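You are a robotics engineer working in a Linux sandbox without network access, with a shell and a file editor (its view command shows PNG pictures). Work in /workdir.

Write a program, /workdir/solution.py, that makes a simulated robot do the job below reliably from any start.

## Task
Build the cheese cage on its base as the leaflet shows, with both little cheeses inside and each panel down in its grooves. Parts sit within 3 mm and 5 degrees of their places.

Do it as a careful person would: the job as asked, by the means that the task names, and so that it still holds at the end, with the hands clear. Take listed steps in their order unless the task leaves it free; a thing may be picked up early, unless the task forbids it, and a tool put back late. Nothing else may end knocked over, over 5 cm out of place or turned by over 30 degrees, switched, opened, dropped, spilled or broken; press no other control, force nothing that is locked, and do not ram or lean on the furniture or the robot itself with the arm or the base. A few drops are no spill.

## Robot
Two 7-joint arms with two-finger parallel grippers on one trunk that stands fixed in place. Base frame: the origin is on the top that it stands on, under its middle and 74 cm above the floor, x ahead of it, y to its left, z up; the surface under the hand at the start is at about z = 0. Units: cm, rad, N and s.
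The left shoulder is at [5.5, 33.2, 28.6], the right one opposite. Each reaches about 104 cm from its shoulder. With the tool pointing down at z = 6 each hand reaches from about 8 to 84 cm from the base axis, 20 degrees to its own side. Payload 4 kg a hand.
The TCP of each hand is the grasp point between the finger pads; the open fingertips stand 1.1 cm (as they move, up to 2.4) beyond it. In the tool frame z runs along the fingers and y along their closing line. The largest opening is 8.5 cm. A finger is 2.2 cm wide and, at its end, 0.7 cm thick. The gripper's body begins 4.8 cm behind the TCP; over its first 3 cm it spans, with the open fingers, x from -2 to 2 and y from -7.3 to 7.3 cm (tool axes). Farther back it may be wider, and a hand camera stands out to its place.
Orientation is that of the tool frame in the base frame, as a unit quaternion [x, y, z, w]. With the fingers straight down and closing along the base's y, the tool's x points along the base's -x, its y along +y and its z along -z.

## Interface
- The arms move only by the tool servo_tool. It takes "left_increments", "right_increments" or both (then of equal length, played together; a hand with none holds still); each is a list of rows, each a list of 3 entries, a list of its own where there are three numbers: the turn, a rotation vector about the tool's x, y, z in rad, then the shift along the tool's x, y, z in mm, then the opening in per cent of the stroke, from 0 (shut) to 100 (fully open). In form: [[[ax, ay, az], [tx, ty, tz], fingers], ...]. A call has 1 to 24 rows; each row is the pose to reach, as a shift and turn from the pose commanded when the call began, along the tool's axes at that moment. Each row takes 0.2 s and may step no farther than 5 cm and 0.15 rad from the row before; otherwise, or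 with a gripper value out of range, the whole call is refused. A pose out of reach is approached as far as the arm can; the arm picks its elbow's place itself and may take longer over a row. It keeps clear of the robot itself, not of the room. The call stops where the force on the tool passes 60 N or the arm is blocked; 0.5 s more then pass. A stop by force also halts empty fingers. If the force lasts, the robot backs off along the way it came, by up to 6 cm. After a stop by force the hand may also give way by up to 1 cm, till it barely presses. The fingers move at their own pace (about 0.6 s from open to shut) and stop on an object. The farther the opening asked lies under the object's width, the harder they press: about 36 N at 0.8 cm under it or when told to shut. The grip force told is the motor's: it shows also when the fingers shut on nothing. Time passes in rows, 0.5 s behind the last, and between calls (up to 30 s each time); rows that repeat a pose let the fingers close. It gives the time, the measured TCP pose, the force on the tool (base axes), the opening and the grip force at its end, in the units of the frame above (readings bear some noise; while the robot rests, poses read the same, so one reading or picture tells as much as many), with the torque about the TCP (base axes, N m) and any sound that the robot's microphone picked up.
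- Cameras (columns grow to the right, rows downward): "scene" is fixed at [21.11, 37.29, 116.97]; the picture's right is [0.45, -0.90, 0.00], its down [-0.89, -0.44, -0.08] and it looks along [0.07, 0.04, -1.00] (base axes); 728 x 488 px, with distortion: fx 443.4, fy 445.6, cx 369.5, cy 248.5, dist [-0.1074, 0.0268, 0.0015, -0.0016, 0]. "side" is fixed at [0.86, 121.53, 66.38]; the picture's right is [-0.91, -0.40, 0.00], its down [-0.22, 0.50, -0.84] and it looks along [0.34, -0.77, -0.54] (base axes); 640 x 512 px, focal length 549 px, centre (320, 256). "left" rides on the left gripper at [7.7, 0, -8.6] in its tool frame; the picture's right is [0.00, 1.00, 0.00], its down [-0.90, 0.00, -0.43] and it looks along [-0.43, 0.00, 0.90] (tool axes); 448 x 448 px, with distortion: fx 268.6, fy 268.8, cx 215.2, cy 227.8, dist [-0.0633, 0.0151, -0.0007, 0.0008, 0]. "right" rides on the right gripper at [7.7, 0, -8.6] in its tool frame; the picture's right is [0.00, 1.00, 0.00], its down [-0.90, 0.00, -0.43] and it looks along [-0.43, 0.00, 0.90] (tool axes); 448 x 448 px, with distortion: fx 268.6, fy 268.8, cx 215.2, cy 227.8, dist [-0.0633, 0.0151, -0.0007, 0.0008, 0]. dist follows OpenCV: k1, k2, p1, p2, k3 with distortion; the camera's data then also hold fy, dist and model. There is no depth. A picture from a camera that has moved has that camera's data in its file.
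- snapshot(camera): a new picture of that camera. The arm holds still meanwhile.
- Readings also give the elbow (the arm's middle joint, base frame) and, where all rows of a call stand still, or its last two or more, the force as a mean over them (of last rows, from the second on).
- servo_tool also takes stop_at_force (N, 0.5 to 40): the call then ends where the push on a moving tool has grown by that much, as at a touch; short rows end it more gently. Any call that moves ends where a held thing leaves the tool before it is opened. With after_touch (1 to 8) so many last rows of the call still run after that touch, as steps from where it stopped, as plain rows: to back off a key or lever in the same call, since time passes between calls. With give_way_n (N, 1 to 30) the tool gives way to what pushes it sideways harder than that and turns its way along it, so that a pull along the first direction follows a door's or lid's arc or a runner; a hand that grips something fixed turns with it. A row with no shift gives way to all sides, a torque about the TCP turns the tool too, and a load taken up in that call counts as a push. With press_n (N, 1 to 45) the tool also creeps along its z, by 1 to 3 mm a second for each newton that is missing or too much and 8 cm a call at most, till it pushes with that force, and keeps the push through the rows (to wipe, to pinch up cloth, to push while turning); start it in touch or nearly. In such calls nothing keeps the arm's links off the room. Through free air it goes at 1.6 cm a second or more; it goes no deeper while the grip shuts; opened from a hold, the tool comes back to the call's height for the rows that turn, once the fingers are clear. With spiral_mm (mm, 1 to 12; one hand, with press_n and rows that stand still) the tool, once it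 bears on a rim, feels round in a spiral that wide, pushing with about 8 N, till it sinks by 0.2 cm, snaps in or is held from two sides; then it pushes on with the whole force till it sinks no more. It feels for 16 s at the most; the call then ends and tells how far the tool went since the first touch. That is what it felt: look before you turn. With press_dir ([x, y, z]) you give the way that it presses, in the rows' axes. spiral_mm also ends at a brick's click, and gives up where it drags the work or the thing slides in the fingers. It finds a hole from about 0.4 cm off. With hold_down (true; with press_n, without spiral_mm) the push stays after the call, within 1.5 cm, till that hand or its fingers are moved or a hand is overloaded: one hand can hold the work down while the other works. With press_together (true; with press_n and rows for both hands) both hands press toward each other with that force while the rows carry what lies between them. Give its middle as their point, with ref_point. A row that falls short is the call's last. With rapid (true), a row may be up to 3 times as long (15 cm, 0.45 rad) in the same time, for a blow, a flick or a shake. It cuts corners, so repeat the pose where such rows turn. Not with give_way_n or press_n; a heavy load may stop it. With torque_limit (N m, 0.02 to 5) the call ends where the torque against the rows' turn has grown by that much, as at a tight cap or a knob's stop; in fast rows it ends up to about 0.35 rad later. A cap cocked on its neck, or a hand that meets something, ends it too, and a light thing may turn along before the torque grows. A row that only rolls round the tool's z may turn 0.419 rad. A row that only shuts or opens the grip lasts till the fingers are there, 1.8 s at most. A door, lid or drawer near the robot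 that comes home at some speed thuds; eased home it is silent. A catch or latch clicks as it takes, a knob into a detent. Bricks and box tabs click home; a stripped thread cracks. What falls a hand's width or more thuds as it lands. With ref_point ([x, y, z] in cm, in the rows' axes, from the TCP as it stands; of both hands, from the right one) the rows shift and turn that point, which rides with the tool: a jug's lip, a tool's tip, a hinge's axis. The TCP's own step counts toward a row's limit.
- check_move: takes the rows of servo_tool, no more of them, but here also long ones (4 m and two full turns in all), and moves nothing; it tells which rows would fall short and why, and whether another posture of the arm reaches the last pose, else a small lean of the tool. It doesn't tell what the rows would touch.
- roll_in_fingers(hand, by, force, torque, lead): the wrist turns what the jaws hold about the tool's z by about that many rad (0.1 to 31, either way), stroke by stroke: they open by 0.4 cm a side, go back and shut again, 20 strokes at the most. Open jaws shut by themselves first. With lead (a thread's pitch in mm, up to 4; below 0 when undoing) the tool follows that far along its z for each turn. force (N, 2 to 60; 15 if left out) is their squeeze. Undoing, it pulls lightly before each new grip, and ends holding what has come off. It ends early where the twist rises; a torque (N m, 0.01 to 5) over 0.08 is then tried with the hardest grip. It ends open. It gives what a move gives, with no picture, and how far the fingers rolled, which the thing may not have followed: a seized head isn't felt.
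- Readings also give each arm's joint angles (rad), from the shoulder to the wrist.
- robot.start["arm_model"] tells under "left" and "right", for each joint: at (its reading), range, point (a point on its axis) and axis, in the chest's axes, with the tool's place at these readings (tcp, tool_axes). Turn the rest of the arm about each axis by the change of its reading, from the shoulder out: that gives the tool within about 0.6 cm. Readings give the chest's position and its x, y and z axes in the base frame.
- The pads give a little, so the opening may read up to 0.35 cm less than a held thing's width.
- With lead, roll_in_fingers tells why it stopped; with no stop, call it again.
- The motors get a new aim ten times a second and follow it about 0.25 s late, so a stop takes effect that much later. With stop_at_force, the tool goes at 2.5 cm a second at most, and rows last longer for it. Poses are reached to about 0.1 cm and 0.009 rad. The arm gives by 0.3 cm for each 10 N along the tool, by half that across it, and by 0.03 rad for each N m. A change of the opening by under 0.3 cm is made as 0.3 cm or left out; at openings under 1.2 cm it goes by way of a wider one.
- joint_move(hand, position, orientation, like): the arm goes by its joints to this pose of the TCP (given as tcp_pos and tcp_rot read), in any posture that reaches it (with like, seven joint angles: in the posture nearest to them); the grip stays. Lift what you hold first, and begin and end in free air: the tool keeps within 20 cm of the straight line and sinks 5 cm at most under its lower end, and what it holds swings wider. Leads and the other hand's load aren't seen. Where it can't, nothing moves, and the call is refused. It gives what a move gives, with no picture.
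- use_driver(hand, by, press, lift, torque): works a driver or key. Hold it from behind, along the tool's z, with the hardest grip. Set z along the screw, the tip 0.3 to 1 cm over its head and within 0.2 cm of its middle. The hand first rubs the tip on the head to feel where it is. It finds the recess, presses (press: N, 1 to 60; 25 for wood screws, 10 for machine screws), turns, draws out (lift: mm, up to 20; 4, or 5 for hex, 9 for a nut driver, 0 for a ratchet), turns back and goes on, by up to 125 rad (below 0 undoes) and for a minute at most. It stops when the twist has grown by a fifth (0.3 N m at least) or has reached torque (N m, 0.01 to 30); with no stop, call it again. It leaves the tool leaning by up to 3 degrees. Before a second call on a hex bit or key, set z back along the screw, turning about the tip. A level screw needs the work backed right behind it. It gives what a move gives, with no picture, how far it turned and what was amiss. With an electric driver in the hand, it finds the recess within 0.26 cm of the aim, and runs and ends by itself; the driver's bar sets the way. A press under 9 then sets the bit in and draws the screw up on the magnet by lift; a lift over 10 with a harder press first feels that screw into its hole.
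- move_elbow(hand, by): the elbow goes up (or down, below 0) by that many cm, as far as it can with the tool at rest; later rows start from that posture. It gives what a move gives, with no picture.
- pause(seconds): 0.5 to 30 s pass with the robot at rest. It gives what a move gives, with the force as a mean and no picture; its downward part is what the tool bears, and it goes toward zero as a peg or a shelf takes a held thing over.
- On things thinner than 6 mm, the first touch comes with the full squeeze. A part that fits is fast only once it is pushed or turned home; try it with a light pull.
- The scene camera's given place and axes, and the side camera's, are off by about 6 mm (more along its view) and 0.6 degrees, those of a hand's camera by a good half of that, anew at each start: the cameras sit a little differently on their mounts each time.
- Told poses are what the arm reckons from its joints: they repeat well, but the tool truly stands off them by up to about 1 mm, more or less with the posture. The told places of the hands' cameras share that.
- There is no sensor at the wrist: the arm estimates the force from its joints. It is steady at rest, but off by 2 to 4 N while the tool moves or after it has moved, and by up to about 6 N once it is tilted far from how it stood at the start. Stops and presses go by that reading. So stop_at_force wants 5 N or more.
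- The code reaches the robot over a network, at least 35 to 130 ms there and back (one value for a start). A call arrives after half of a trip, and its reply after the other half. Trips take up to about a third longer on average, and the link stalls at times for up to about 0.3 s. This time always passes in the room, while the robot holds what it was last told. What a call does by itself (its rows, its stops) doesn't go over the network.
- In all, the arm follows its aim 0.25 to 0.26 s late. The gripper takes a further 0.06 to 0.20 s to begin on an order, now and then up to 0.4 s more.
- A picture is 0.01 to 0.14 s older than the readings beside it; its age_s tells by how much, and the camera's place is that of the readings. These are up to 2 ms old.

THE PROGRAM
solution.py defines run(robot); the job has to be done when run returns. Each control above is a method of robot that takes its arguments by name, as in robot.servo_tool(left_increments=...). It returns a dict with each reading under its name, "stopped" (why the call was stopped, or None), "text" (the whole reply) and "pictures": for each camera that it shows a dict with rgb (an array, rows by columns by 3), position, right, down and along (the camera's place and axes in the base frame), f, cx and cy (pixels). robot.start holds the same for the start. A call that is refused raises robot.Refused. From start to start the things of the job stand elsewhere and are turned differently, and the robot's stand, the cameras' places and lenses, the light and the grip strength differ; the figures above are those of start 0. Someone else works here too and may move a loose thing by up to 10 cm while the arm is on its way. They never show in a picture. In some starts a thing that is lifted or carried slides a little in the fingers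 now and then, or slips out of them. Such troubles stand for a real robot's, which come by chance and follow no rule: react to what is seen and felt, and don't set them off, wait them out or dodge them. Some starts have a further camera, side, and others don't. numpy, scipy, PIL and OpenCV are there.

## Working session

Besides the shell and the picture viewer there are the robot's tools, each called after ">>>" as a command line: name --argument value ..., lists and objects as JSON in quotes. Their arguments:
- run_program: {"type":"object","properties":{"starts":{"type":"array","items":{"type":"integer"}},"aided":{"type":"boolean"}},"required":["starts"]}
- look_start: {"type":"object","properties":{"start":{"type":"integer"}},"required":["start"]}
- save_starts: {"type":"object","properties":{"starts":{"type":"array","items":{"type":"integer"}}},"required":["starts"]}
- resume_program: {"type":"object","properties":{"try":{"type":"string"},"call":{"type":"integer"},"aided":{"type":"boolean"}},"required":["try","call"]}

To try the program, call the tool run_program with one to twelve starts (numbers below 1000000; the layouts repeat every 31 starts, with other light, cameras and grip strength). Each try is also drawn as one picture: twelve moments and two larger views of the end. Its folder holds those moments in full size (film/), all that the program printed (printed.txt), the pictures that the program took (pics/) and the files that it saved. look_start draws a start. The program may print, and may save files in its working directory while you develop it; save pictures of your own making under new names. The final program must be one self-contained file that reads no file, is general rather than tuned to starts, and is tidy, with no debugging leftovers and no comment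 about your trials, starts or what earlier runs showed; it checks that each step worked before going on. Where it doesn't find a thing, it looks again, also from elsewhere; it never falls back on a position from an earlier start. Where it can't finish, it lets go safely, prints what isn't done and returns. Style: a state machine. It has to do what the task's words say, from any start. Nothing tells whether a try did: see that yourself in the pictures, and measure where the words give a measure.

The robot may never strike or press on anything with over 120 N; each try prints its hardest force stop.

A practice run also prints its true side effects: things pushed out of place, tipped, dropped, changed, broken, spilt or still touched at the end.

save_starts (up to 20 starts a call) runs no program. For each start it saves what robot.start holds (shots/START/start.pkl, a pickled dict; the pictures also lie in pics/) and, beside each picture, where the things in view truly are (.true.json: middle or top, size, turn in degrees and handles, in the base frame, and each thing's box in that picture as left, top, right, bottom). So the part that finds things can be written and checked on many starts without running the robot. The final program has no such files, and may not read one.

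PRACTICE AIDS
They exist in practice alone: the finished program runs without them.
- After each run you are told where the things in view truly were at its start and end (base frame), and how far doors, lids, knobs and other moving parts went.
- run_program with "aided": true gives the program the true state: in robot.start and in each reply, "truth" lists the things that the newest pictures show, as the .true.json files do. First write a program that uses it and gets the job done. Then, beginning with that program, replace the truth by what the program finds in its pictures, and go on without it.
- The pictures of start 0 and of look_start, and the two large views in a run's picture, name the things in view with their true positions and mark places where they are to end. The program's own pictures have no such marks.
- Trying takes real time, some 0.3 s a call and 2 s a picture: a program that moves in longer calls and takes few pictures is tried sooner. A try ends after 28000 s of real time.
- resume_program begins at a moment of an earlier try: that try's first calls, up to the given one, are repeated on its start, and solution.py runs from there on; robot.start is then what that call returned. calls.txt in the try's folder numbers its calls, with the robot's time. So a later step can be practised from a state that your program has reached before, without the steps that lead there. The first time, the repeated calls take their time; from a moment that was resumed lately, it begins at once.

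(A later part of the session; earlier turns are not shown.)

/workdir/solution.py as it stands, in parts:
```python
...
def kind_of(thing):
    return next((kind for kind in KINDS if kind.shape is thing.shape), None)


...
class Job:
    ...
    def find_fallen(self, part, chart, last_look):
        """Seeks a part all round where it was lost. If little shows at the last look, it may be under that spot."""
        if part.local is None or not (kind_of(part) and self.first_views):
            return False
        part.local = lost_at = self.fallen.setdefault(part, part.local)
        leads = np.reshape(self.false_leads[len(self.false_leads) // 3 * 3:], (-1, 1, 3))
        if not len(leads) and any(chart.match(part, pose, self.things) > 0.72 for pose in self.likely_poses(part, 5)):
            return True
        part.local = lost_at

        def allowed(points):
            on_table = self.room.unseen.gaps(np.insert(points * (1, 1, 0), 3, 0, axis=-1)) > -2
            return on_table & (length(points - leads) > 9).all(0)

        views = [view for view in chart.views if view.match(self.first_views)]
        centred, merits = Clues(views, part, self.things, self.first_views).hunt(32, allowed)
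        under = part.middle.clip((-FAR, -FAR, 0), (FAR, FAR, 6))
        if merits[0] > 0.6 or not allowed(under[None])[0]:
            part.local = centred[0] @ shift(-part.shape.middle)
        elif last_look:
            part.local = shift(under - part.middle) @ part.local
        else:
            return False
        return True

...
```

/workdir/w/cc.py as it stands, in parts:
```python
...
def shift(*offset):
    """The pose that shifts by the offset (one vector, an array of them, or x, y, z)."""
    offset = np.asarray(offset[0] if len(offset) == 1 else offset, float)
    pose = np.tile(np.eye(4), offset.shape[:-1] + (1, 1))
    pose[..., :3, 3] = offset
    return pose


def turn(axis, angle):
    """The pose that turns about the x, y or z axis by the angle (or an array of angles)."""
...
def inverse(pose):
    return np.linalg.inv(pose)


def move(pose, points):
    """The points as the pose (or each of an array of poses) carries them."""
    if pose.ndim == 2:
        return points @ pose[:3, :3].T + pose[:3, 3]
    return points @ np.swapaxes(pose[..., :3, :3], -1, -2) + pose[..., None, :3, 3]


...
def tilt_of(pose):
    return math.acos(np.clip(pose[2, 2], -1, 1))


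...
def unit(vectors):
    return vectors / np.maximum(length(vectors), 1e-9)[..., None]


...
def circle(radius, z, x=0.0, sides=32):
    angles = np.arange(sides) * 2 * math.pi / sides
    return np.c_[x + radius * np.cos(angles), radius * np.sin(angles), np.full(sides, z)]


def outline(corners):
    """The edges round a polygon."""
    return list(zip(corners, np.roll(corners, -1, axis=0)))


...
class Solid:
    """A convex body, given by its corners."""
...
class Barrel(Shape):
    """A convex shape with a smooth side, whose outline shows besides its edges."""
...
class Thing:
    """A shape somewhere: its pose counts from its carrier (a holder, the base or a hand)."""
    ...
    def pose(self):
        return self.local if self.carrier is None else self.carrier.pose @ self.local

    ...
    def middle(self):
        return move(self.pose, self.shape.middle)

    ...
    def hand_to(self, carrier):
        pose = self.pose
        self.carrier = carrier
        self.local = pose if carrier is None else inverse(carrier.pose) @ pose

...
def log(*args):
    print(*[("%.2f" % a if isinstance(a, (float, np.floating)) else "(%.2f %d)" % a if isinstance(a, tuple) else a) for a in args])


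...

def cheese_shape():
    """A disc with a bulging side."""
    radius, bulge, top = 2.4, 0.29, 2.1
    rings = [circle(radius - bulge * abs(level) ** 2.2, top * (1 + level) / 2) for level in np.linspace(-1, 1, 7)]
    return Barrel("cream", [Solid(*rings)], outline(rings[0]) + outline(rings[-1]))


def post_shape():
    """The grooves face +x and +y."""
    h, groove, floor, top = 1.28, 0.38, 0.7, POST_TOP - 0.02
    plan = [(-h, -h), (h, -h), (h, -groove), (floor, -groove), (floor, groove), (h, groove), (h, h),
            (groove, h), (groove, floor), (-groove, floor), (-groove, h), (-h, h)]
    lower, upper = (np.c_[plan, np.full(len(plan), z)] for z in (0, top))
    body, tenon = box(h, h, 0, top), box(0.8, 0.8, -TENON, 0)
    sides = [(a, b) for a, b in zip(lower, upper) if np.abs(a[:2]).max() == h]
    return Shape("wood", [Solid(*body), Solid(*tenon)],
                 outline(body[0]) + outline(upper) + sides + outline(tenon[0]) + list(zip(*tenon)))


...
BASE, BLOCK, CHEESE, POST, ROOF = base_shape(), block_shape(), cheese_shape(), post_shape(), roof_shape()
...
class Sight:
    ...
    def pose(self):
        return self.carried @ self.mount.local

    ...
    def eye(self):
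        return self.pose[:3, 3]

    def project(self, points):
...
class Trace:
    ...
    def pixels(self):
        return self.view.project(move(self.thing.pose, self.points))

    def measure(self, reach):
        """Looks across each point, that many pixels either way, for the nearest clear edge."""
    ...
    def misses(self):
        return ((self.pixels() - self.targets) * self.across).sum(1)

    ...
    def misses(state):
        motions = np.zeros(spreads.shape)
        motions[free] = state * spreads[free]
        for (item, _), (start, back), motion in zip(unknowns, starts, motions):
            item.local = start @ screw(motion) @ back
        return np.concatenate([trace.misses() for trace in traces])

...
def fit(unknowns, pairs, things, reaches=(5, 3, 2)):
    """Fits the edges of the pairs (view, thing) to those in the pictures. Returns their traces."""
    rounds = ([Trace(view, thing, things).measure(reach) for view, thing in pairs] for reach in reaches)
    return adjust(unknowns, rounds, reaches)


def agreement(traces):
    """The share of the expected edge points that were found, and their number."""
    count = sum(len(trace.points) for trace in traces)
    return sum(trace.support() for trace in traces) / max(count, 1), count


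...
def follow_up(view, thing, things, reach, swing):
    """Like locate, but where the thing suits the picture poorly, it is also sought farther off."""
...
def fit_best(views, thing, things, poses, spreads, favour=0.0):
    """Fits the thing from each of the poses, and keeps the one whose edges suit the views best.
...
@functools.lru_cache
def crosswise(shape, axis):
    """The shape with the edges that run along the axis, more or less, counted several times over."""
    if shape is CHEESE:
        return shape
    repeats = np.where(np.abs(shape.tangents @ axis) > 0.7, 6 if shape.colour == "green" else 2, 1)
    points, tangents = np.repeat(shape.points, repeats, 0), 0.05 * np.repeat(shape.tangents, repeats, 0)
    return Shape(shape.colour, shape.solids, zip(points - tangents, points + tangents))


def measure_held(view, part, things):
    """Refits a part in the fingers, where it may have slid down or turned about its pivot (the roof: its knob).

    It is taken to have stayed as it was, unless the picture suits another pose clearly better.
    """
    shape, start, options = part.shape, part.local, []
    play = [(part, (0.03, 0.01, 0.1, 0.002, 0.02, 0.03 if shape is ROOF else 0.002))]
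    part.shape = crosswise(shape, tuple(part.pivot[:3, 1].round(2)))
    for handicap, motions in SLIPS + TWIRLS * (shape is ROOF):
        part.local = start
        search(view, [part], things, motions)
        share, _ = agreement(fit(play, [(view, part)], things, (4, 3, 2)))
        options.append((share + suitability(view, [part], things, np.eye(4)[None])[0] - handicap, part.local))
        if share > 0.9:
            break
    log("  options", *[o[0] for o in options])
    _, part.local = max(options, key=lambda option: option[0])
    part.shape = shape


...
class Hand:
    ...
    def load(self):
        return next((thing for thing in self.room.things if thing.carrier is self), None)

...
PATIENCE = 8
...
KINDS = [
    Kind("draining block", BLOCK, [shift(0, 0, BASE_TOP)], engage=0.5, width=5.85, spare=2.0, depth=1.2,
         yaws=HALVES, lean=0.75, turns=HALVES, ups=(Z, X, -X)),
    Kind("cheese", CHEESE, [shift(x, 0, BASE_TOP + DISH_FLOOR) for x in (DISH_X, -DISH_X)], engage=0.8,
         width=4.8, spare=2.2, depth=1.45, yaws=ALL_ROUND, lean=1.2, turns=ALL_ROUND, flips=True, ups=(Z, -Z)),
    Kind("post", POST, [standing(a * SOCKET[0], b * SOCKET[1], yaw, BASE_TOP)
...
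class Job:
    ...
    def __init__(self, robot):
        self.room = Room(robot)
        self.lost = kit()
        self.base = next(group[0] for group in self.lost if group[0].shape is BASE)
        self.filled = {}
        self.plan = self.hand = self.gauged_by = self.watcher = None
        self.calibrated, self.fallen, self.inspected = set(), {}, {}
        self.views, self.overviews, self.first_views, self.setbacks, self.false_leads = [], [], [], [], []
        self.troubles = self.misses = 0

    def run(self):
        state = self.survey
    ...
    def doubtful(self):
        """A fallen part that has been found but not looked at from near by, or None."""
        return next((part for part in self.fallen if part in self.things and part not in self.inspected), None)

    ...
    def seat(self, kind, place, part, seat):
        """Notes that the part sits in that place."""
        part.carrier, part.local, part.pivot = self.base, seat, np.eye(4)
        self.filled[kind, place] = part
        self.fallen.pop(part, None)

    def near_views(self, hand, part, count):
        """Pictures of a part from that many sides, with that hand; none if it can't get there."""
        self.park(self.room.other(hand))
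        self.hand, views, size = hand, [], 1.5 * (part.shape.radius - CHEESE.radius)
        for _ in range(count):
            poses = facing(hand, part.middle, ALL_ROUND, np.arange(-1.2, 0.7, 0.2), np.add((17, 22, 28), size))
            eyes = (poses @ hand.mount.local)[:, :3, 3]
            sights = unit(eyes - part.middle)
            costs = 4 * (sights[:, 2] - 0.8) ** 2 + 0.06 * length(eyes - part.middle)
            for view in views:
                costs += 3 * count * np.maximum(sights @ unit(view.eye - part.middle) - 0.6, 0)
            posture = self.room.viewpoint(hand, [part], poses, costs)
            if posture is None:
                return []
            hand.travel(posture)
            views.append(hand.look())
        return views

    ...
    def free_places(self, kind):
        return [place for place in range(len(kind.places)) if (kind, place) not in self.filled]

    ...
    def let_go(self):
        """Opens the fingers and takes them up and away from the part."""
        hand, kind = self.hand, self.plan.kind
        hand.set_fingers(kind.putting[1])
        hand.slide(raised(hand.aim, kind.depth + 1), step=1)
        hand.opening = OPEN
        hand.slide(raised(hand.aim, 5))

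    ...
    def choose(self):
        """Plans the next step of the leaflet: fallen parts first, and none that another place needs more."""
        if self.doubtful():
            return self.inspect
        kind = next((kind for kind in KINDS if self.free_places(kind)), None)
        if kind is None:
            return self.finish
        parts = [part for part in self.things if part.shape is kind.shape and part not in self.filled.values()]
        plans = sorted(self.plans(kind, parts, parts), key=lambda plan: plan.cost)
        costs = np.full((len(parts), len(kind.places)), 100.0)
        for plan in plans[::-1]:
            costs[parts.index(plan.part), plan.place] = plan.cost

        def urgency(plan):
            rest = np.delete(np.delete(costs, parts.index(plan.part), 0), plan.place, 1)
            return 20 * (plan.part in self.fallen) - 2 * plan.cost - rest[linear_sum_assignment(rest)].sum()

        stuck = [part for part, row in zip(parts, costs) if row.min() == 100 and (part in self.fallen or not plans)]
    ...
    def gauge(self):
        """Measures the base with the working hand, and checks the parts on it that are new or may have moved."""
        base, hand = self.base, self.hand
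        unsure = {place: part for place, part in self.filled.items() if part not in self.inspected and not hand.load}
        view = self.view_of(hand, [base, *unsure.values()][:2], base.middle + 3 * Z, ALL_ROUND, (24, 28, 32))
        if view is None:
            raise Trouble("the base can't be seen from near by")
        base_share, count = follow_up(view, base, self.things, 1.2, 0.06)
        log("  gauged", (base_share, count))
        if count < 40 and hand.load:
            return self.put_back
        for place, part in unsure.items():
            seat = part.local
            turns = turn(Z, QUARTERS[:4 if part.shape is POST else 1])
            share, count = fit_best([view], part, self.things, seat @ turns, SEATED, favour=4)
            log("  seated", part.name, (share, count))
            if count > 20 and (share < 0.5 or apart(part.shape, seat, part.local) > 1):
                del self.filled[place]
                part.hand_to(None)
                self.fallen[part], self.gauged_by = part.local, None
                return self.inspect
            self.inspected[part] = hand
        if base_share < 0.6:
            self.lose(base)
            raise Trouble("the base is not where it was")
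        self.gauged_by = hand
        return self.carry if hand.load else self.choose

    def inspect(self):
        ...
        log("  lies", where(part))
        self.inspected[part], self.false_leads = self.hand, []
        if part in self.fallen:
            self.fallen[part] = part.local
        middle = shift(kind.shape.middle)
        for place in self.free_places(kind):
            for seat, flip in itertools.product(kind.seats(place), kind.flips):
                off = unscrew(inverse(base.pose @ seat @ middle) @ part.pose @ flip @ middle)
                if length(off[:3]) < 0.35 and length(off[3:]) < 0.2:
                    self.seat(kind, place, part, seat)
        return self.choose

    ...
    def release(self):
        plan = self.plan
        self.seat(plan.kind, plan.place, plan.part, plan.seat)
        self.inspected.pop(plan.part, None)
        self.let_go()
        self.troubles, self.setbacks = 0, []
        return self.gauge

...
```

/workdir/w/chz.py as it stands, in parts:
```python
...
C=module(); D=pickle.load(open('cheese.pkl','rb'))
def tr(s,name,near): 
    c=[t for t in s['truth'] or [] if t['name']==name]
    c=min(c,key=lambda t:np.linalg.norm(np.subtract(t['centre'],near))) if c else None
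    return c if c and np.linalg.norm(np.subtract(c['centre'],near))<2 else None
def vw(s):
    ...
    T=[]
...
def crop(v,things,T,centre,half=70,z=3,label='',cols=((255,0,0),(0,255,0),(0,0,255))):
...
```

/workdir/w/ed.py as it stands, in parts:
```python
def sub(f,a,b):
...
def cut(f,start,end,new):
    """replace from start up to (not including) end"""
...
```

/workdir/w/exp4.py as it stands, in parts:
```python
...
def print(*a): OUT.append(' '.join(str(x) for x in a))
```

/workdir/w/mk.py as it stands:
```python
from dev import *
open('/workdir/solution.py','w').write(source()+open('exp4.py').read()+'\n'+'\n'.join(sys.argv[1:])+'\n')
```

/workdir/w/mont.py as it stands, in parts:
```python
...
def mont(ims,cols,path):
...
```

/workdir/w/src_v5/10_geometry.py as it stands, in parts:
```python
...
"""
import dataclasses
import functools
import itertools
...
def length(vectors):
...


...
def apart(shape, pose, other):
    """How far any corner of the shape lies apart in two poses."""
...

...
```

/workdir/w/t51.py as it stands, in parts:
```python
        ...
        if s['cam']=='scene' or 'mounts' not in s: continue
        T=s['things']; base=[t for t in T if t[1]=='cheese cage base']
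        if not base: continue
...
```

```bash
cd /workdir/w; cat > t56.py <<'E'
from dev import *
out={}
for r in sorted(glob.glob('/workdir/runs/02[5679]_start*/out.pkl')+glob.glob('/workdir/runs/03[045]_start*/out.pkl')):
    d=pickle.load(open(r,'rb')); name=r.split('/')[-2]; keep=[]
    for i,s in enumerate(d['shots']):
        if s['cam']=='scene' or 'mounts' not in s or s['state'] not in('grasp','approach','inspect'): continue
        k=int(s['cam']=='right'); tool=s['poses'][k]; eye=tool@s['mounts'][k][0]
        for t in s['truth'] or []:
            if t['name']=='little cheese':
                p=np.linalg.inv(eye)@np.r_[t['centre'],1]
                if p[2]>0 and p[2]<30 and np.hypot(p[0],p[1])/p[2]<.3 and abs(t['centre'][2]-4.9)>.15: keep.append(s); break
    out[name]=keep
pickle.dump(out,open('cheese2.pkl','wb')); print(sum(map(len,out.values())))
E
python3 t56.py; cat > t57.py <<'E'
from chz import *
D=pickle.load(open('cheese2.pkl','rb'))
def shape(r0,r1,r2,h,d):
    rings=[C.circle(r,1.05+z) for r,z in ((r0,-h),(r1,d-h),(r2,0),(r1,h-d),(r0,h))]
    return C.Barrel('cream',[C.Solid(*rings)],C.outline(rings[0])+C.outline(rings[-1]))
sets={}
for name,S in D.items():
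    for s in S:
        v,T=vw(s); c=[t for t in s['truth'] if t['name']=='little cheese']; th=min(c,key=lambda t:np.linalg.norm(t['centre']-v.tool[:3,3]))
        if min(th['tilt'],180-th['tilt'])<=1 and th['centre'][2]<1.3: sets.setdefault(s['state'],[]).append((v,np.array(th['centre'])))
def score(p,items):
    sh=C.CHEESE if p is None else shape(*p); out=[]
    for v,c in items:
        t=C.Thing('c',sh,C.shift(c)@C.shift(0,0,-1.05)); t.pivot=C.shift(0,0,1.05)
        tr_=C.fit([(t,(.5,.5,.5,.005,.005,0))],[(v,t)],[],(5,3,2))
        m=tr_[0].misses(); w=tr_[0].weights
        e=t.middle-c; out.append(((w/(1+(m/.6)**2)).sum()/max(len(w),1),e@C.unit(c-v.eye),C.agreement(tr_)[0]))
    o=np.array(out)
    print(p,len(o),'tight %.3f share %.3f depth %.3f sd %.3f'%(o[:,0].mean(),o[:,2].mean(),np.median(o[:,1]),o[:,1].std()),flush=True)
for k,items in sets.items():
    print(k)
    for p in [None,(2.01,2.31,2.32,1.09,.35),(2.02,2.35,2.36,1.07,.35),(2.04,2.39,2.4,1.05,.35),(2.04,2.32,2.4,1.07,.35),(2.08,2.38,2.4,1.07,.35)]: score(p,items[:90])
E
python3 t57.py
```

```text
510
inspect
None 90 tight 0.662 share 0.835 depth 0.043 sd 0.076
(2.01, 2.31, 2.32, 1.09, 0.35) 90 tight 0.577 share 0.783 depth -0.332 sd 0.166
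(2.02, 2.35, 2.36, 1.07, 0.35) 90 tight 0.540 share 0.719 depth -0.123 sd 0.212
(2.04, 2.39, 2.4, 1.05, 0.35) 90 tight 0.521 share 0.684 depth -0.027 sd 0.239
(2.04, 2.32, 2.4, 1.07, 0.35) 90 tight 0.622 share 0.827 depth -0.212 sd 0.120
(2.08, 2.38, 2.4, 1.07, 0.35) 90 tight 0.637 share 0.832 depth 0.094 sd 0.109
approach
None 90 tight 0.677 share 0.836 depth 0.036 sd 0.099
(2.01, 2.31, 2.32, 1.09, 0.35) 90 tight 0.572 share 0.783 depth -0.393 sd 0.205
(2.02, 2.35, 2.36, 1.07, 0.35) 90 tight 0.526 share 0.743 depth -0.193 sd 0.238
(2.04, 2.39, 2.4, 1.05, 0.35) 90 tight 0.511 share 0.710 depth -0.027 sd 0.252
(2.04, 2.32, 2.4, 1.07, 0.35) 90 tight 0.603 share 0.795 depth -0.253 sd 0.150
(2.08, 2.38, 2.4, 1.07, 0.35) 90 tight 0.627 share 0.809 depth 0.067 sd 0.125
grasp
None 89 tight 0.620 share 0.810 depth 0.083 sd 0.099
(2.01, 2.31, 2.32, 1.09, 0.35) 89 tight 0.550 share 0.824 depth -0.185 sd 0.101
(2.02, 2.35, 2.36, 1.07, 0.35) 89 tight 0.516 share 0.749 depth -0.038 sd 0.094
(2.04, 2.39, 2.4, 1.05, 0.35) 89 tight 0.481 share 0.669 depth 0.016 sd 0.121
(2.04, 2.32, 2.4, 1.07, 0.35) 89 tight 0.611 share 0.855 depth -0.112 sd 0.068
(2.08, 2.38, 2.4, 1.07, 0.35) 89 tight 0.624 share 0.866 depth 0.127 sd 0.051
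```

```bash
cd /workdir/w; cat > t58.py <<'E'
from chz import *
def shape(sx,sy,sz=1):
    r=C.CHEESE; rings=[(C.circle(2.4-.29*abs(l)**2.2,1.05*l))*(sx,sy,sz)+(0,0,1.05) for l in np.linspace(-1,1,7)]
    return C.Barrel('cream',[C.Solid(*rings)],C.outline(rings[0])+C.outline(rings[-1]))
after=[];held=[]
for name,S in D.items():
    for i,s in enumerate(S[:-1]):
        g=S[i+1]; h=[t for t in s['things'] if t[3] and t[1]=='little cheese']
        if s['state']=='align' and h and g['state']=='gauge' and not any(t[3] for t in g['things']):
            tool=s['poses'][int(s['cam']=='right')]; yaw=math.atan2(tool[1,0],tool[0,0])
            v,T=vw(g); me=min([t for t in T if t.kind=='little cheese'],key=lambda t:np.linalg.norm(t.middle[:2]-h[0][2][:2,3])); tc=tr(g,'little cheese',me.middle)
            if tc and tc['centre'][2]<5: after.append((v,np.array(tc['centre']),yaw,[t for t in T if t is not me]))
            th=tr(s,'little cheese',C.move(h[0][2],C.CHEESE.middle))
            if th and min(th['tilt'],180-th['tilt'])<=2: held.append((vw(s)[0],np.array(th['centre']),yaw,[]))
def score(p,items,sp):
    sh=shape(*p); out=[]
    for v,c,yaw,T in items:
        t=C.Thing('c',sh,C.shift(c)@C.turn(C.Z,yaw)@C.shift(0,0,-1.05)); t.pivot=C.shift(0,0,1.05)
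        tr_=C.fit([(t,sp)],[(v,t)],T,(5,3,2))
        m=tr_[0].misses(); w=tr_[0].weights
        e=t.middle-c; out.append(((w/(1+(m/.6)**2)).sum()/max(len(w),1),e@C.unit(c-v.eye),C.agreement(tr_)[0]))
    o=np.array(out)
    print(p,len(o),'tight %.3f share %.3f depth %.3f sd %.3f'%(o[:,0].mean(),o[:,2].mean(),np.median(o[:,1]),o[:,1].std()),flush=True)
print('after release')
for p in [(1,1),(1,.98),(1,.96),(1,.94),(.98,1),(.96,1),(1.02,.96)]: score(p,after,(.3,.3,.03,.005,.005,0))
print('held')
for p in [(1,1),(1,.98),(1,.96),(1,.94),(1,.92),(1,.96,1.02),(1,.94,1.02),(1.02,.94),(1.02,.94,1.02),(1.01,.95,1.01)]: score(p,held,(.5,.1,.5,.005,.02,0))
E
python3 t58.py; grep -h -i "dent\|squash\|changed" /workdir/runs/03*/printed.txt /workdir/runs/03*/log.txt | head; cat mem.txt | head -20
```

```text
after release
(1, 1) 76 tight 0.652 share 0.814 depth -0.001 sd 0.020
(1, 0.98) 76 tight 0.553 share 0.752 depth -0.006 sd 0.021
(1, 0.96) 76 tight 0.497 share 0.648 depth -0.005 sd 0.023
(1, 0.94) 76 tight 0.466 share 0.605 depth -0.006 sd 0.026
(0.98, 1) 76 tight 0.570 share 0.752 depth -0.005 sd 0.023
(0.96, 1) 76 tight 0.509 share 0.654 depth -0.007 sd 0.029
(1.02, 0.96) 76 tight 0.503 share 0.690 depth -0.003 sd 0.022
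held
(1, 1) 69 tight 0.543 share 0.789 depth 0.065 sd 0.174
(1, 0.98) 69 tight 0.573 share 0.823 depth 0.059 sd 0.147
(1, 0.96) 69 tight 0.613 share 0.849 depth 0.023 sd 0.103
(1, 0.94) 69 tight 0.638 share 0.863 depth -0.127 sd 0.086
(1, 0.92) 69 tight 0.609 share 0.859 depth -0.326 sd 0.094
(1, 0.96, 1.02) 69 tight 0.620 share 0.844 depth 0.085 sd 0.114
(1, 0.94, 1.02) 69 tight 0.630 share 0.864 depth -0.108 sd 0.096
(1.02, 0.94) 69 tight 0.624 share 0.870 depth -0.070 sd 0.081
(1.02, 0.94, 1.02) 69 tight 0.617 share 0.854 depth -0.068 sd 0.090
(1.01, 0.95, 1.01) 69 tight 0.638 share 0.860 depth 0.000 sd 0.086
350
639
1069
1653
2033
2294
2349
2321
2306
2318
2319
2316
2319
2322
2324
2327
2131
1561
1542
1349
```

```bash
cd /workdir/w; sed -i '/^print(.after release/,$d' t58.py; cat >> t58.py <<'E'
def radial(items,sp,label):
    A=[];R=[]
    for v,c,yaw,T in items:
        t=C.Thing('c',C.CHEESE,C.shift(c)@C.turn(C.Z,yaw)@C.shift(0,0,-1.05)); t.pivot=C.shift(0,0,1.05)
        tr_=C.fit([(t,sp)],[(v,t)],T,(5,3,2))[0]; tr_.measure(3)
        p=tr_.points; out=p*(1,1,0); out/=np.linalg.norm(out,axis=1)[:,None]
        d=((v.project(C.move(t.pose,p+.1*out))-tr_.pixels())*tr_.across).sum(1)/.1
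        ok=(tr_.weights>.6)&(np.abs(d)>5)&(np.abs(tr_.misses())<2.5)
        A+=list(np.degrees(np.arctan2(np.abs(p[ok,1]),np.abs(p[ok,0])))); R+=list(-tr_.misses()[ok]/d[ok])
    A,R=np.array(A),np.array(R); print(label,[ '%d:%.3f(%d)'%(a,np.median(R[(A>=a)&(A<a+15)]),((A>=a)&(A<a+15)).sum()) for a in range(0,90,15)])
radial(after,(.3,.3,.03,.005,.005,0),'after'); radial(held,(.03,.1,.03,.005,.02,0),'held')
ims=[crop(v,[],[],c,half=45,z=4,label='%d'%math.degrees(yaw)) for v,c,yaw,T in after[-12:]]
for im,(v,c,yaw,T) in zip(ims,after[-12:]):
    q=v.project(np.array([c+(0,0,1.05)+3*np.array([-math.sin(yaw),math.cos(yaw),0])*k for k in (1,-1)]))-v.project(np.array([c]))[0].round()
    for p in q: cv2.circle(im,tuple(((p+45)*4).astype(int).tolist()),3,(255,0,0),-1)
mont(ims,4,'a.png')
E
python3 t58.py
```

```text
after ['0:0.012(771)', '15:0.020(571)', '30:0.020(849)', '45:0.023(973)', '60:0.018(652)', '75:0.016(988)']
held ['0:0.012(1162)', '15:0.003(780)', '30:-0.006(1164)', '45:-0.021(1376)', '60:-0.043(763)', '75:-0.029(647)']
```

View /workdir/w/a.png

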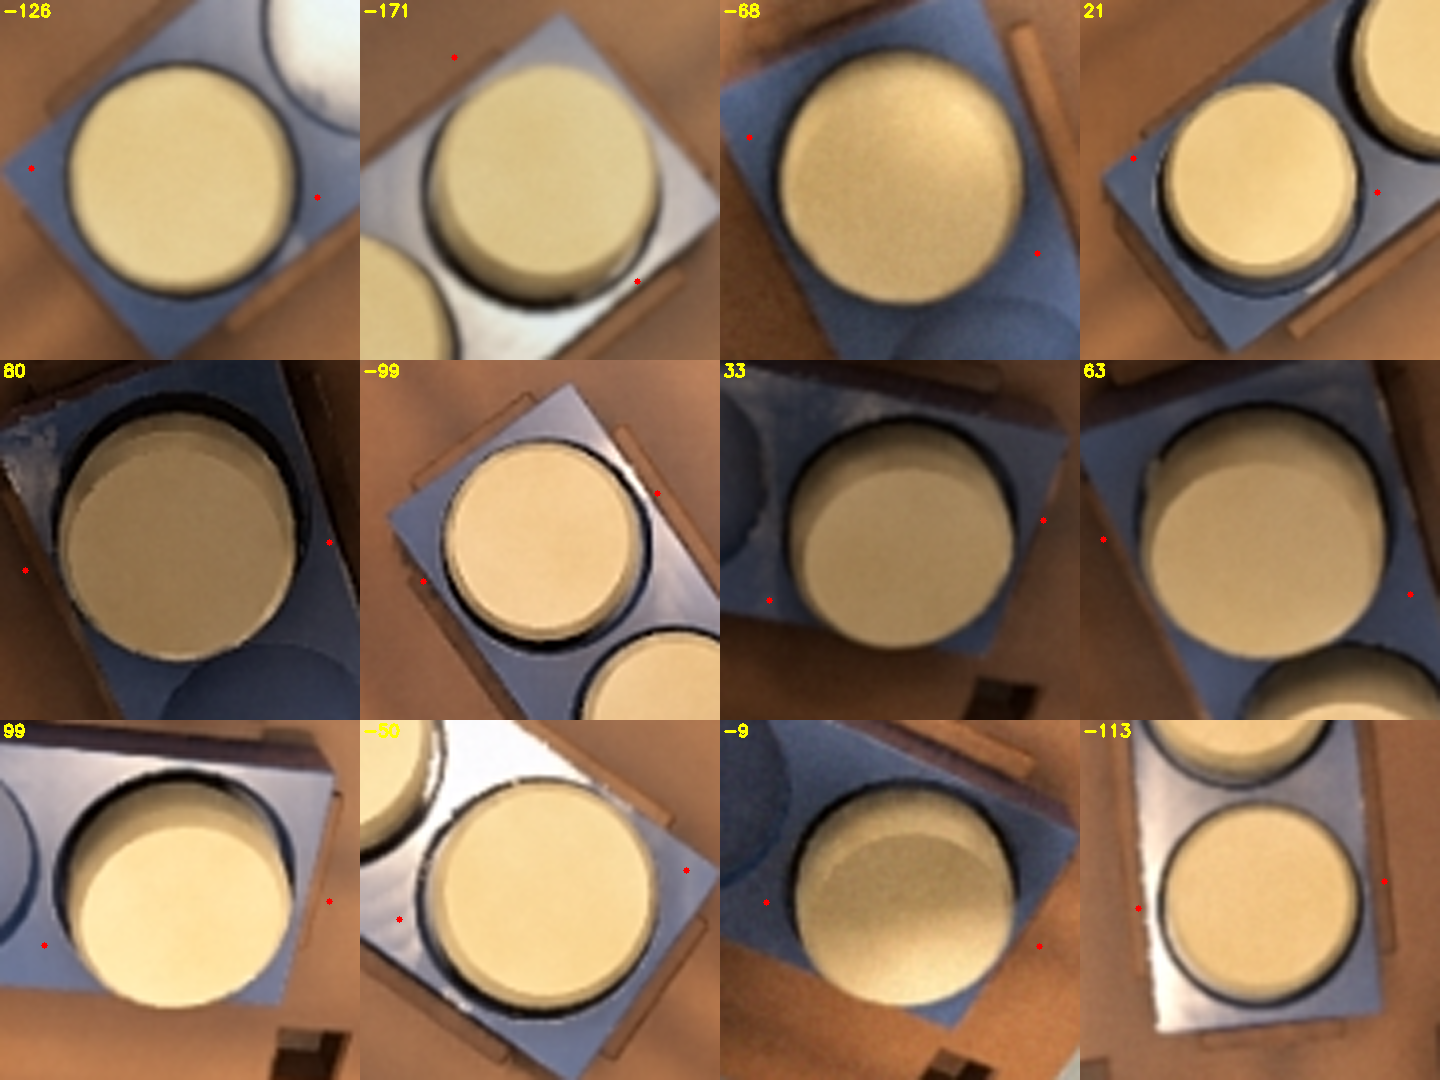

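```bash
cd /workdir/w; cat ed.py; cat > t59.py <<'E'
from chz import *
import functools
K=C.KINDS[1]
class H: pass
seqs=[]
for name,S in D.items():
    cur=None
    for s in S:
        h=[t for t in s['things'] if t[3] and t[1]=='little cheese']
        if not h: cur=None; continue
        if s['state']=='lift': cur=[]; seqs.append((name,cur))
        if cur is not None and s['state'] in('lift','align'): cur.append(s)
VW={id(s):vw(s) for _,q in seqs for s in q}
def run(label):
    rows=[]
    for name,q in seqs:
        v,T=VW[id(q[0])]; h=next(t for t in T if t.held); hand=H(); hand.pose=v.tool
        part=C.Thing('cheese',C.CHEESE,C.inverse(v.tool)@h.pose,hand)
        g=C.inverse(part.local); best=None
        for e in K.ends:
            d=np.abs(e@K.grips-g).sum((1,2)); k=d.argmin()
            if best is None or d[k]<best[0]: best=(d[k],e@K.pivots[k])
        part.pivot=best[1]
        for s in q:
            v,T=VW[id(s)]; hand.pose=v.tool
            C.measure_held(v,part,[t for t in T if not t.held]+[part])
            th=tr(s,'little cheese',part.middle)
            if th and s['state']=='align':
                fx=C.unit(np.r_[v.tool[:2,0],0]); e=th['centre']-part.middle
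                tt=math.degrees(C.tilt_of(part.pose)); rows.append((e@fx,e[2],min(tt,180-tt)-min(th['tilt'],180-th['tilt']),math.asin(v.tool[2,0]),name,s['n']))
    o=np.array([r[:4] for r in rows]); print(label,len(o),'x mean %.3f sd %.3f  z mean %.3f sd %.3f tilt sd %.1f'%(o[:,0].mean(),o[:,0].std(),o[:,1].mean(),o[:,1].std(),o[:,2].std()),'|x|>.15:',(abs(o[:,0])>.15).sum(),'|z|>.2:',(abs(o[:,1])>.2).sum())
    print('   ',' '.join('%s/%d(%.2f %.2f %d l%.1f)'%(r[4][-3:],r[5],*r[:4]) for r in rows if abs(r[0])>.15 or abs(r[1])>.2),flush=True)
C.log=lambda *a:None
orig=C.crosswise
def squeezed(a,b):
    @functools.lru_cache
    def f(shape,axis):
        n=C.unit(np.array(axis)); M=b*np.eye(3)+(a-b)*np.outer(n,n)
        rings=[(r-(0,0,1.05))@M+(0,0,1.05) for r in shape.corners.reshape(7,-1,3)]
        return C.Barrel('cream',[C.Solid(*rings)],C.outline(rings[0])+C.outline(rings[-1]))
    return f
if __name__=='__main__':
    run('old')
    for a,b in ((.95,1.01),(.95,1),(.94,1.01)):
        C.crosswise=squeezed(a,b); run((a,b))
E
time python3 t59.py
```

```text
def sub(f,a,b):
    f=[p for p in __import__('glob').glob('/workdir/w/src/'+f+'*')][0]
    s=open(f).read(); assert s.count(a)==1,(f,s.count(a),a); open(f,'w').write(s.replace(a,b))
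def cut(f,start,end,new):
    """replace from start up to (not including) end"""
    f=[p for p in __import__('glob').glob('/workdir/w/src/'+f+'*')][0]
    s=open(f).read(); assert s.count(start)==1,(f,s.count(start),start); i=s.index(start); j=s.index(end,i+1) if end else len(s); open(f,'w').write(s[:i]+new+s[j:])
old 108 x mean 0.025 sd 0.115  z mean 0.015 sd 0.121 tilt sd 2.3 |x|>.15: 11 |z|>.2: 13
    137/126(0.50 0.12 0 l-0.6) 143/121(0.17 0.10 0 l-0.4) 145/159(-0.16 -0.11 0 l-0.2) 148/144(0.30 0.21 0 l-0.4) 149/132(-0.00 -0.28 -1 l1.2) 152/89(0.20 0.19 0 l-0.5) 152/130(-0.13 0.26 0 l0.9) 202/138(0.24 0.20 0 l-0.4) 203/155(-0.09 0.26 -3 l0.8) 203/184(0.04 0.27 -1 l0.5) 206/119(0.51 0.20 0 l-0.6) 206/121(0.55 0.13 0 l-0.6) 206/151(0.15 0.15 0 l-0.3) 213/172(0.00 -0.29 -3 l0.5) 213/177(-0.05 -0.31 -3 l0.5) 217/247(0.23 0.21 0 l-0.5) 222/229(0.03 -0.22 0 l1.0) 224/92(0.23 0.25 0 l-0.3) 224/130(0.01 -0.22 -9 l0.9) 228/135(0.02 0.33 0 l0.7)
(0.95, 1.01) 108 x mean -0.024 sd 0.054  z mean -0.029 sd 0.086 tilt sd 2.3 |x|>.15: 1 |z|>.2: 5
    146/118(-0.03 -0.21 0 l0.6) 149/132(-0.02 -0.23 -1 l1.2) 202/138(-0.21 -0.03 0 l-0.4) 213/172(0.01 -0.25 -3 l0.5) 213/177(-0.05 -0.27 -3 l0.5) 216/165(-0.00 -0.21 12 l0.7)
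(0.95, 1) 108 x mean -0.028 sd 0.054  z mean -0.067 sd 0.116 tilt sd 2.5 |x|>.15: 2 |z|>.2: 15
    137/94(-0.00 -0.22 0 l0.4) 141/155(-0.04 -0.24 -1 l0.5) 145/159(-0.16 -0.11 0 l-0.2) 146/118(-0.04 -0.28 1 l0.6) 149/132(0.00 -0.26 -1 l1.2) 153/132(-0.02 -0.30 2 l0.6) 153/160(-0.01 -0.21 3 l0.4) 202/138(-0.20 -0.06 0 l-0.4) 208/89(-0.01 -0.36 14 l0.6) 213/172(-0.00 -0.30 -2 l0.5) 213/177(-0.07 -0.29 -3 l0.5) 214/277(-0.12 -0.39 11 l0.6) 221/149(-0.06 -0.38 -1 l0.4) 222/229(0.04 -0.30 0 l1.0) 222/234(0.03 -0.27 0 l1.0) 224/125(-0.03 -0.32 8 l0.8) 224/130(0.05 -0.33 -8 l0.9)
(0.94, 1.01) 108 x mean -0.035 sd 0.054  z mean -0.054 sd 0.094 tilt sd 1.8 |x|>.15: 2 |z|>.2: 9
    137/94(-0.01 -0.21 0 l0.4) 145/159(-0.16 -0.11 0 l-0.2) 146/118(-0.02 -0.27 0 l0.6) 149/132(-0.01 -0.25 -1 l1.2) 153/132(-0.01 -0.26 2 l0.6) 202/138(-0.21 -0.03 0 l-0.4) 213/172(0.01 -0.29 -3 l0.5) 213/177(-0.05 -0.31 -3 l0.5) 222/229(0.04 -0.25 0 l1.0) 222/234(0.03 -0.23 0 l1.0) 224/125(-0.04 -0.21 0 l0.8)
real	4m5.805s
user	3m59.771s
sys	0m7.977s
```

```bash
cd /workdir/w; cat > t60.py <<'E'
from t59 import *
for a,b in ((.955,1.015),(.95,1.02),(.96,1.01)):
    C.crosswise=squeezed(a,b); run((a,b))
E
(time python3 t60.py > o1.txt 2>&1) 2>/dev/null &
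cat > t61.py <<'E'
from chz import *
C.log=lambda *a:None
rows=[]
for name,S in D.items():
    for i,s in enumerate(S[:-1]):
        g=S[i+1]; h=[t for t in s['things'] if t[3] and t[1]=='little cheese']
        if s['state']=='align' and h and g['state']=='gauge' and not any(t[3] for t in g['things']):
            v,T=vw(g); base=next(t for t in T if t.shape is C.BASE)
            me=min([t for t in T if t.kind=='little cheese'],key=lambda t:np.linalg.norm(t.middle[:2]-h[0][2][:2,3]))
            for t in T:
                if t is not base and np.linalg.norm(t.middle[:2]-base.middle[:2])<4: t.hand_to(base)
            C.follow_up(v,base,T,1.2,.06); seat=me.local
            tb=tr(g,'cheese cage base',base.middle); tc=tr(g,'little cheese',me.middle)
            if not(tb and tc): continue
            y=math.radians(tb['yaw']); u=np.array([math.cos(y),math.sin(y),0]); rel=np.subtract(tc['centre'],tb['centre']); e=(rel-u*2.85*np.sign(rel@u))[:2]
            r=[]
            for sp in (C.SEATED,(.2,.2,.01,.002,.002,0)):
                sh,ct=C.fit_best([v],me,T,[seat],sp); m=(me.middle-C.move(base.pose@seat,C.CHEESE.middle))[:2]; r+=[sh,np.linalg.norm(m),np.linalg.norm(m-e)]
            rows.append((np.linalg.norm(e),*r,ct,name,g['n']))
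for r in sorted(rows)[::-1]:
    if max(r[0],r[2],r[5])>.14: print('true %.2f | share %.2f off %.2f err %.2f | share %.2f off %.2f err %.2f  %d %s %d'%r)
o=np.array([r[:7] for r in rows]); print(len(o),np.sqrt((o**2).mean(0)))
E
python3 t61.py; wait; cat o1.txt
```

```text
true 0.45 | share 0.45 off 0.13 err 0.37 | share 0.46 off 0.24 err 0.37  55 030_start206 128
true 0.33 | share 0.88 off 0.13 err 0.21 | share 0.91 off 0.15 err 0.18  43 025_start137 139
true 0.26 | share 0.90 off 0.17 err 0.09 | share 0.88 off 0.20 err 0.07  54 034_start217 254
true 0.26 | share 0.74 off 0.16 err 0.11 | share 0.73 off 0.18 err 0.10  62 029_start202 145
true 0.26 | share 0.80 off 0.15 err 0.10 | share 0.83 off 0.16 err 0.09  65 027_start155 129
true 0.24 | share 0.49 off 0.03 err 0.23 | share 0.84 off 0.26 err 0.03  65 035_start224 137
true 0.21 | share 0.72 off 0.06 err 0.16 | share 0.64 off 0.07 err 0.28  76 034_start211 132
true 0.20 | share 0.83 off 0.12 err 0.08 | share 0.82 off 0.14 err 0.06  61 027_start151 128
true 0.20 | share 0.70 off 0.12 err 0.10 | share 0.71 off 0.13 err 0.10  82 035_start224 99
true 0.20 | share 0.93 off 0.08 err 0.12 | share 0.93 off 0.09 err 0.11  42 035_start220 126
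true 0.17 | share 0.93 off 0.08 err 0.09 | share 0.94 off 0.09 err 0.08  77 035_start221 158
true 0.17 | share 0.71 off 0.00 err 0.17 | share 0.69 off 0.01 err 0.18  56 025_start135 166
true 0.16 | share 0.80 off 0.15 err 0.01 | share 0.81 off 0.17 err 0.01  77 034_start215 203
true 0.16 | share 0.71 off 0.06 err 0.10 | share 0.71 off 0.07 err 0.10  78 035_start221 200
true 0.16 | share 0.72 off 0.05 err 0.11 | share 0.74 off 0.05 err 0.11  76 027_start152 141
true 0.16 | share 0.96 off 0.21 err 0.05 | share 0.96 off 0.22 err 0.07  62 027_start152 100
true 0.15 | share 0.90 off 0.04 err 0.12 | share 0.90 off 0.04 err 0.12  62 027_start153 138
true 0.15 | share 0.93 off 0.12 err 0.03 | share 0.91 off 0.13 err 0.02  81 035_start225 90
true 0.14 | share 0.50 off 0.05 err 0.10 | share 0.50 off 0.06 err 0.09  76 030_start203 191
true 0.08 | share 0.64 off 0.04 err 0.08 | share 0.61 off 0.19 err 0.21  77 034_start218 201
77 [0.13 0.81 0.07 0.09 0.81 0.09 0.09]
(0.955, 1.015) 108 x mean -0.016 sd 0.059  z mean 0.004 sd 0.083 tilt sd 2.2 |x|>.15: 1 |z|>.2: 3
    202/138(0.23 0.19 0 l-0.4) 213/172(0.02 -0.22 -3 l0.5) 213/177(-0.04 -0.22 -3 l0.5) 214/277(-0.11 -0.27 11 l0.6)
(0.95, 1.02) 108 x mean -0.016 sd 0.076  z mean 0.010 sd 0.071 tilt sd 1.3 |x|>.15: 2 |z|>.2: 0
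    137/126(0.49 0.15 0 l-0.6) 202/138(0.23 0.20 0 l-0.4)
(0.96, 1.01) 108 x mean -0.009 sd 0.062  z mean 0.006 sd 0.088 tilt sd 1.3 |x|>.15: 2 |z|>.2: 4
    149/132(-0.03 -0.22 -1 l1.2) 156/121(0.16 0.12 0 l-0.4) 202/138(0.24 0.20 0 l-0.4) 213/172(0.01 -0.23 -3 l0.5) 213/177(-0.04 -0.24 -3 l0.5) 225/119(-0.01 0.20 1 l0.6)
```

```bash
cd /workdir/w; cat > audit.py <<'E'
"""last true pose of every part vs its place, from the aided runs"""
from dev import *
NOM={'draining block':([(0,0,3.5,0)],180),'little cheese':([(2.85,0,4.9,0),(-2.85,0,4.9,0)],1e-9),'grooved post':([(a*7.43,b*5.43,6.75,0) for a in(1,-1) for b in (1,-1)],90),
'long gauze panel':([(0,5.43,7.55,0),(0,-5.43,7.55,0)],180),'short gauze panel':([(7.43,0,7.55,90),(-7.43,0,7.55,90)],180),'cage roof':([(0,0,14.25,0)],180)}
def errors(T,out):
    b=[t for t in T if t['name']=='cheese cage base']
    if not b: return
    b=b[0]; y=math.radians(b['yaw']); R=np.array([[math.cos(y),math.sin(y),0],[-math.sin(y),math.cos(y),0],[0,0,1]])
    for t in T:
        if t['name'] in NOM:
            p=R@(np.array(t['centre'])-(*b['centre'][:2],0)); L,m=NOM[t['name']]; k=int(np.argmin([np.linalg.norm(p-l[:3]) for l in L])); e=p-L[k][:3]
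            if np.linalg.norm(e)<1.5: out[t['name'],k]=(np.linalg.norm(e),abs((t['yaw']-b['yaw']-L[k][3]+m/2)%m-m/2),min(t['tilt'],180-t['tilt']))
def line(out): return ' '.join('%s %d: %.2f %.0f %.0f |'%(n.split()[-1] if 'panel' not in n else n[:5],len(v),*np.max(v,0)) for n in NOM for v in [[x for k,x in out.items() if k[0]==n]] if v)
if __name__=='__main__':
    for r in sorted(sum((glob.glob(f'/workdir/runs/{a}_start*/out.pkl') for a in sys.argv[1:]),[])):
        d=pickle.load(open(r,'rb')); out={}
        for s in d['shots']:
            if s['truth']: errors(s['truth'],out)
        print(r.split('/')[-2],line(out))
E
python3 audit.py 034 035
```

```text
034_start211 block 1: 0.20 0 0 | cheese 2: 0.12 0 0 | post 4: 0.17 0 0 | long  2: 0.09 0 0 | short 2: 0.14 1 0 | roof 1: 0.05 1 0 |
034_start212 block 1: 0.14 1 0 | cheese 2: 0.09 0 0 | post 4: 0.21 1 0 | long  2: 0.15 1 0 | short 2: 0.20 1 0 | roof 1: 0.11 1 0 |
034_start213 block 1: 0.10 0 0 | cheese 2: 0.13 0 0 | post 4: 0.12 1 0 | long  2: 0.11 0 0 | short 2: 0.13 0 0 | roof 1: 0.05 0 0 |
034_start214 block 1: 0.10 0 0 | cheese 2: 0.14 0 0 | post 4: 0.18 0 0 | long  2: 0.12 0 0 | short 2: 0.10 0 0 | roof 1: 0.15 0 0 |
034_start215 block 1: 0.10 0 0 | cheese 2: 0.15 0 0 | post 4: 0.20 1 0 | long  2: 0.12 1 0 | short 2: 0.10 1 0 | roof 1: 0.11 0 0 |
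034_start216 block 1: 0.14 0 0 | cheese 2: 0.07 0 0 | post 4: 0.13 0 0 | long  2: 0.10 0 0 | short 2: 0.12 0 0 | roof 1: 0.05 0 0 |
034_start217 block 1: 0.10 0 0 | cheese 2: 0.26 0 0 | post 4: 0.11 1 0 | long  2: 0.10 0 0 | short 2: 0.16 0 0 | roof 1: 0.05 0 0 |
034_start218 block 1: 0.14 0 0 | cheese 2: 0.08 0 0 | post 4: 0.16 0 0 | long  2: 0.07 0 0 | short 2: 0.09 0 0 | roof 1: 0.05 0 0 |
035_start219 block 1: 0.10 0 0 | cheese 2: 0.01 0 0 | post 4: 0.16 1 0 | long  2: 0.11 0 0 | short 2: 0.17 0 0 | roof 1: 0.15 0 0 |
035_start220 block 1: 0.00 1 0 | cheese 2: 0.14 0 0 | post 4: 0.14 0 0 | long  2: 0.14 0 0 | short 2: 0.06 0 0 | roof 1: 0.11 0 0 |
035_start221 block 1: 0.10 1 0 | cheese 2: 0.17 0 0 | post 4: 0.16 0 0 | long  2: 0.11 1 0 | short 2: 0.09 0 0 | roof 1: 0.15 1 0 |
035_start222 block 1: 0.00 1 0 | cheese 2: 0.05 0 0 | post 4: 0.09 1 0 | long  2: 0.09 1 0 | short 2: 0.12 1 0 | roof 1: 0.05 1 0 |
035_start223 block 1: 0.10 0 0 | cheese 2: 0.06 0 0 | post 4: 0.11 1 0 | long  2: 0.09 0 0 | short 2: 0.09 0 0 | roof 1: 0.11 0 0 |
035_start224 block 1: 0.00 0 0 | cheese 2: 0.24 0 0 | post 4: 0.14 1 0 | long  2: 0.05 0 0 | short 2: 0.12 0 0 | roof 1: 0.11 0 0 |
035_start225 block 1: 0.00 0 0 | cheese 2: 0.15 0 0 | post 4: 0.14 0 0 | long  2: 0.14 0 0 | short 2: 0.12 0 0 | roof 1: 0.11 0 0 |
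035_start226 block 1: 0.14 0 0 | cheese 2: 0.07 0 0 | post 4: 0.21 0 0 | long  2: 0.13 0 0 | short 2: 0.10 0 0 | roof 1: 0.15 0 0 |
035_start227 block 1: 0.00 0 0 | cheese 2: 0.08 0 0 | post 4: 0.15 1 0 | long  2: 0.14 0 0 | short 2: 0.12 0 0 | roof 1: 0.15 0 0 |
035_start228 block 1: 0.00 0 0 | cheese 2: 0.04 0 0 | post 4: 0.13 1 0 | long  2: 0.06 0 0 | short 2: 0.12 0 0 | roof 1: 0.11 0 0 |
```

```bash
cd /workdir/w; head -30 src/10_geometry.py; cat > e.py <<'E'
from ed import *
cut('20','def cheese_shape():','def post_shape','''def cheese_shape(strain=np.eye(3)):
    """A disc with a bulging side."""
    radius, bulge, half = 2.4, 0.29, 1.05
    rings = [circle(radius - bulge * abs(level) ** 2.2, half * level) @ strain + half * Z
             for level in np.linspace(-1, 1, 7)]
    return Barrel("cream", [Solid(*rings)], outline(rings[0]) + outline(rings[-1]))


''')
sub('50','''def crosswise(shape, axis):
    """The shape with the edges that run along the axis, more or less, counted several times over."""
    if shape is CHEESE:
        return shape
''','''def as_held(shape, axis):
    """The shape to fit between pads that close along the axis.

    A cheese is squeezed a little. Of other parts, the edges that run from pad to pad count several times over.
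    """
    if shape is CHEESE:
        return cheese_shape(1.011 * np.eye(3) - 0.06 * np.outer(axis, axis))
''')
sub('50','crosswise(shape, tuple','as_held(shape, tuple')
sub('70','''        self.troubles = self.misses = 0
''','''        self.troubles = self.misses = 0
        self.puts = collections.Counter()
''')
sub('70','''    def near_views(self''','''    def may_centre(self, part):
        """Whether the part is the cheese at hand, which has play in its dish and can still be set down anew."""
        return part.shape is CHEESE and part is self.plan.part and self.puts[part] < 3

    def near_views(self''')
sub('70','''            if count > 20 and (share < 0.5 or apart(part.shape, seat, part.local) > 1):''',
'''            astray = apart(part.shape, seat, part.local) > (0.11 if self.may_centre(part) else 1)
            if count > 20 and (share < 0.5 or astray):''')
sub('70','''            log("  seated", part.name, (share, count))''','''            log("  seated", part.name, (share, count), apart(part.shape, seat, part.local))''')
sub('70','''                if length(off[:3]) < 0.35 and length(off[3:]) < 0.2:
''','''                if length(off[:3]) < 1 and length(off[3:]) < 0.2: log("  off", off, (base.pose[:3, :3] @ seat[:3, :3] @ off[:3]))
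                if length(off[:3]) < (0.18 if self.may_centre(part) else 0.35) and length(off[3:]) < 0.2:
''')
sub('70','''        self.troubles, self.setbacks = 0, []
''','''        self.troubles, self.setbacks = self.puts[plan.part], []
        self.puts[plan.part] += 1
''')
sub('70','''        self.let_go()
        return self.choose if self.troubles <= PATIENCE else self.finish''','''        self.let_go()
        return self.choose''')
sub('70','''        if self.doubtful():
            return self.inspect
        kind = next((kind for kind in KINDS if self.free_places(kind)), None)
        if kind is None:
            return self.finish
''','''        kind = next((kind for kind in KINDS if self.free_places(kind)), None)
        if kind is None or self.troubles > PATIENCE:
            return self.finish
        if self.doubtful():
            return self.inspect
''')
sub('10','import dataclasses\n','import collections\nimport dataclasses\n')
E
python3 e.py; cat mkfinal.py
```

```text
"""Builds the cheese cage: draining block, cheeses, posts, long panels, short panels, roof.

Things are found by their colours, measured by fitting their edges in the hand cameras'
pictures, and put in place one by one by a state machine (class Job).
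Units are cm, rad and N; poses are 4 x 4 matrices in the robot's base frame.
"""
import dataclasses
import functools
import itertools
import math

import cv2
import numpy as np
from scipy.ndimage import distance_transform_edt, map_coordinates, maximum_filter
from scipy.optimize import linear_sum_assignment
from scipy.spatial import ConvexHull, cKDTree
from scipy.spatial.transform import Rotation

# ----------------------------------------------------------------------------- geometry

X, Y, Z = np.eye(3)
HALVES, QUARTERS, ALL_ROUND = (np.arange(parts) * 2 * math.pi / parts for parts in (2, 4, 24))


def shift(*offset):
    """The pose that shifts by the offset (one vector, an array of them, or x, y, z)."""
    offset = np.asarray(offset[0] if len(offset) == 1 else offset, float)
    pose = np.tile(np.eye(4), offset.shape[:-1] + (1, 1))
    pose[..., :3, 3] = offset
    return pose
"""final build: no logging, no spy"""
import ast, glob, re
src=''.join(open(f).read() for f in sorted(glob.glob('/workdir/w/src/[0-8]*.py')) if '15_log' not in f)
lines=src.split('\n'); drop=set()
def is_log(n): return isinstance(n,ast.Expr) and isinstance(n.value,ast.Call) and getattr(n.value.func,'id','')=='log'
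for n in ast.walk(ast.parse(src)):
    if is_log(n): drop|=set(range(n.lineno-1,n.end_lineno))
out='\n'.join(l for k,l in enumerate(lines) if k not in drop)
out=re.sub(r'\n+# -{20,}',lambda m:'\n\n\n'+m.group(0).lstrip('\n'),out)
out=out.rstrip('\n')+'\n'
ast.parse(out)
open('/workdir/solution.py','w').write(out)
print(len(out.split('\n')),'lines;', sum(len(l)>120 for l in out.split('\n')),'long')
```

```bash
cd /workdir/w; cat > e.py <<'E'
from ed import *
sub('70','not (kind_of(part) and self.first_views):','not (kind_of(part) and self.plan):')
E
python3 e.py; python3 mk.py 'HOOK="""
def goal(self,height,g=Job.goal,on=start in (248,252,258,250,264)):
    p=g(self,height)
    return shift(0.2,0.15,0)@p if on and self.plan.kind.shape is CHEESE and not self.puts[self.plan.part] else p
Job.goal=goal
del KINDS[2:]
"""'; python3 undef.py ../solution.py
```

```text
undefined {'RESUME': 2326}
unused ['persistent_id', 'persistent_load', 'sys']
```

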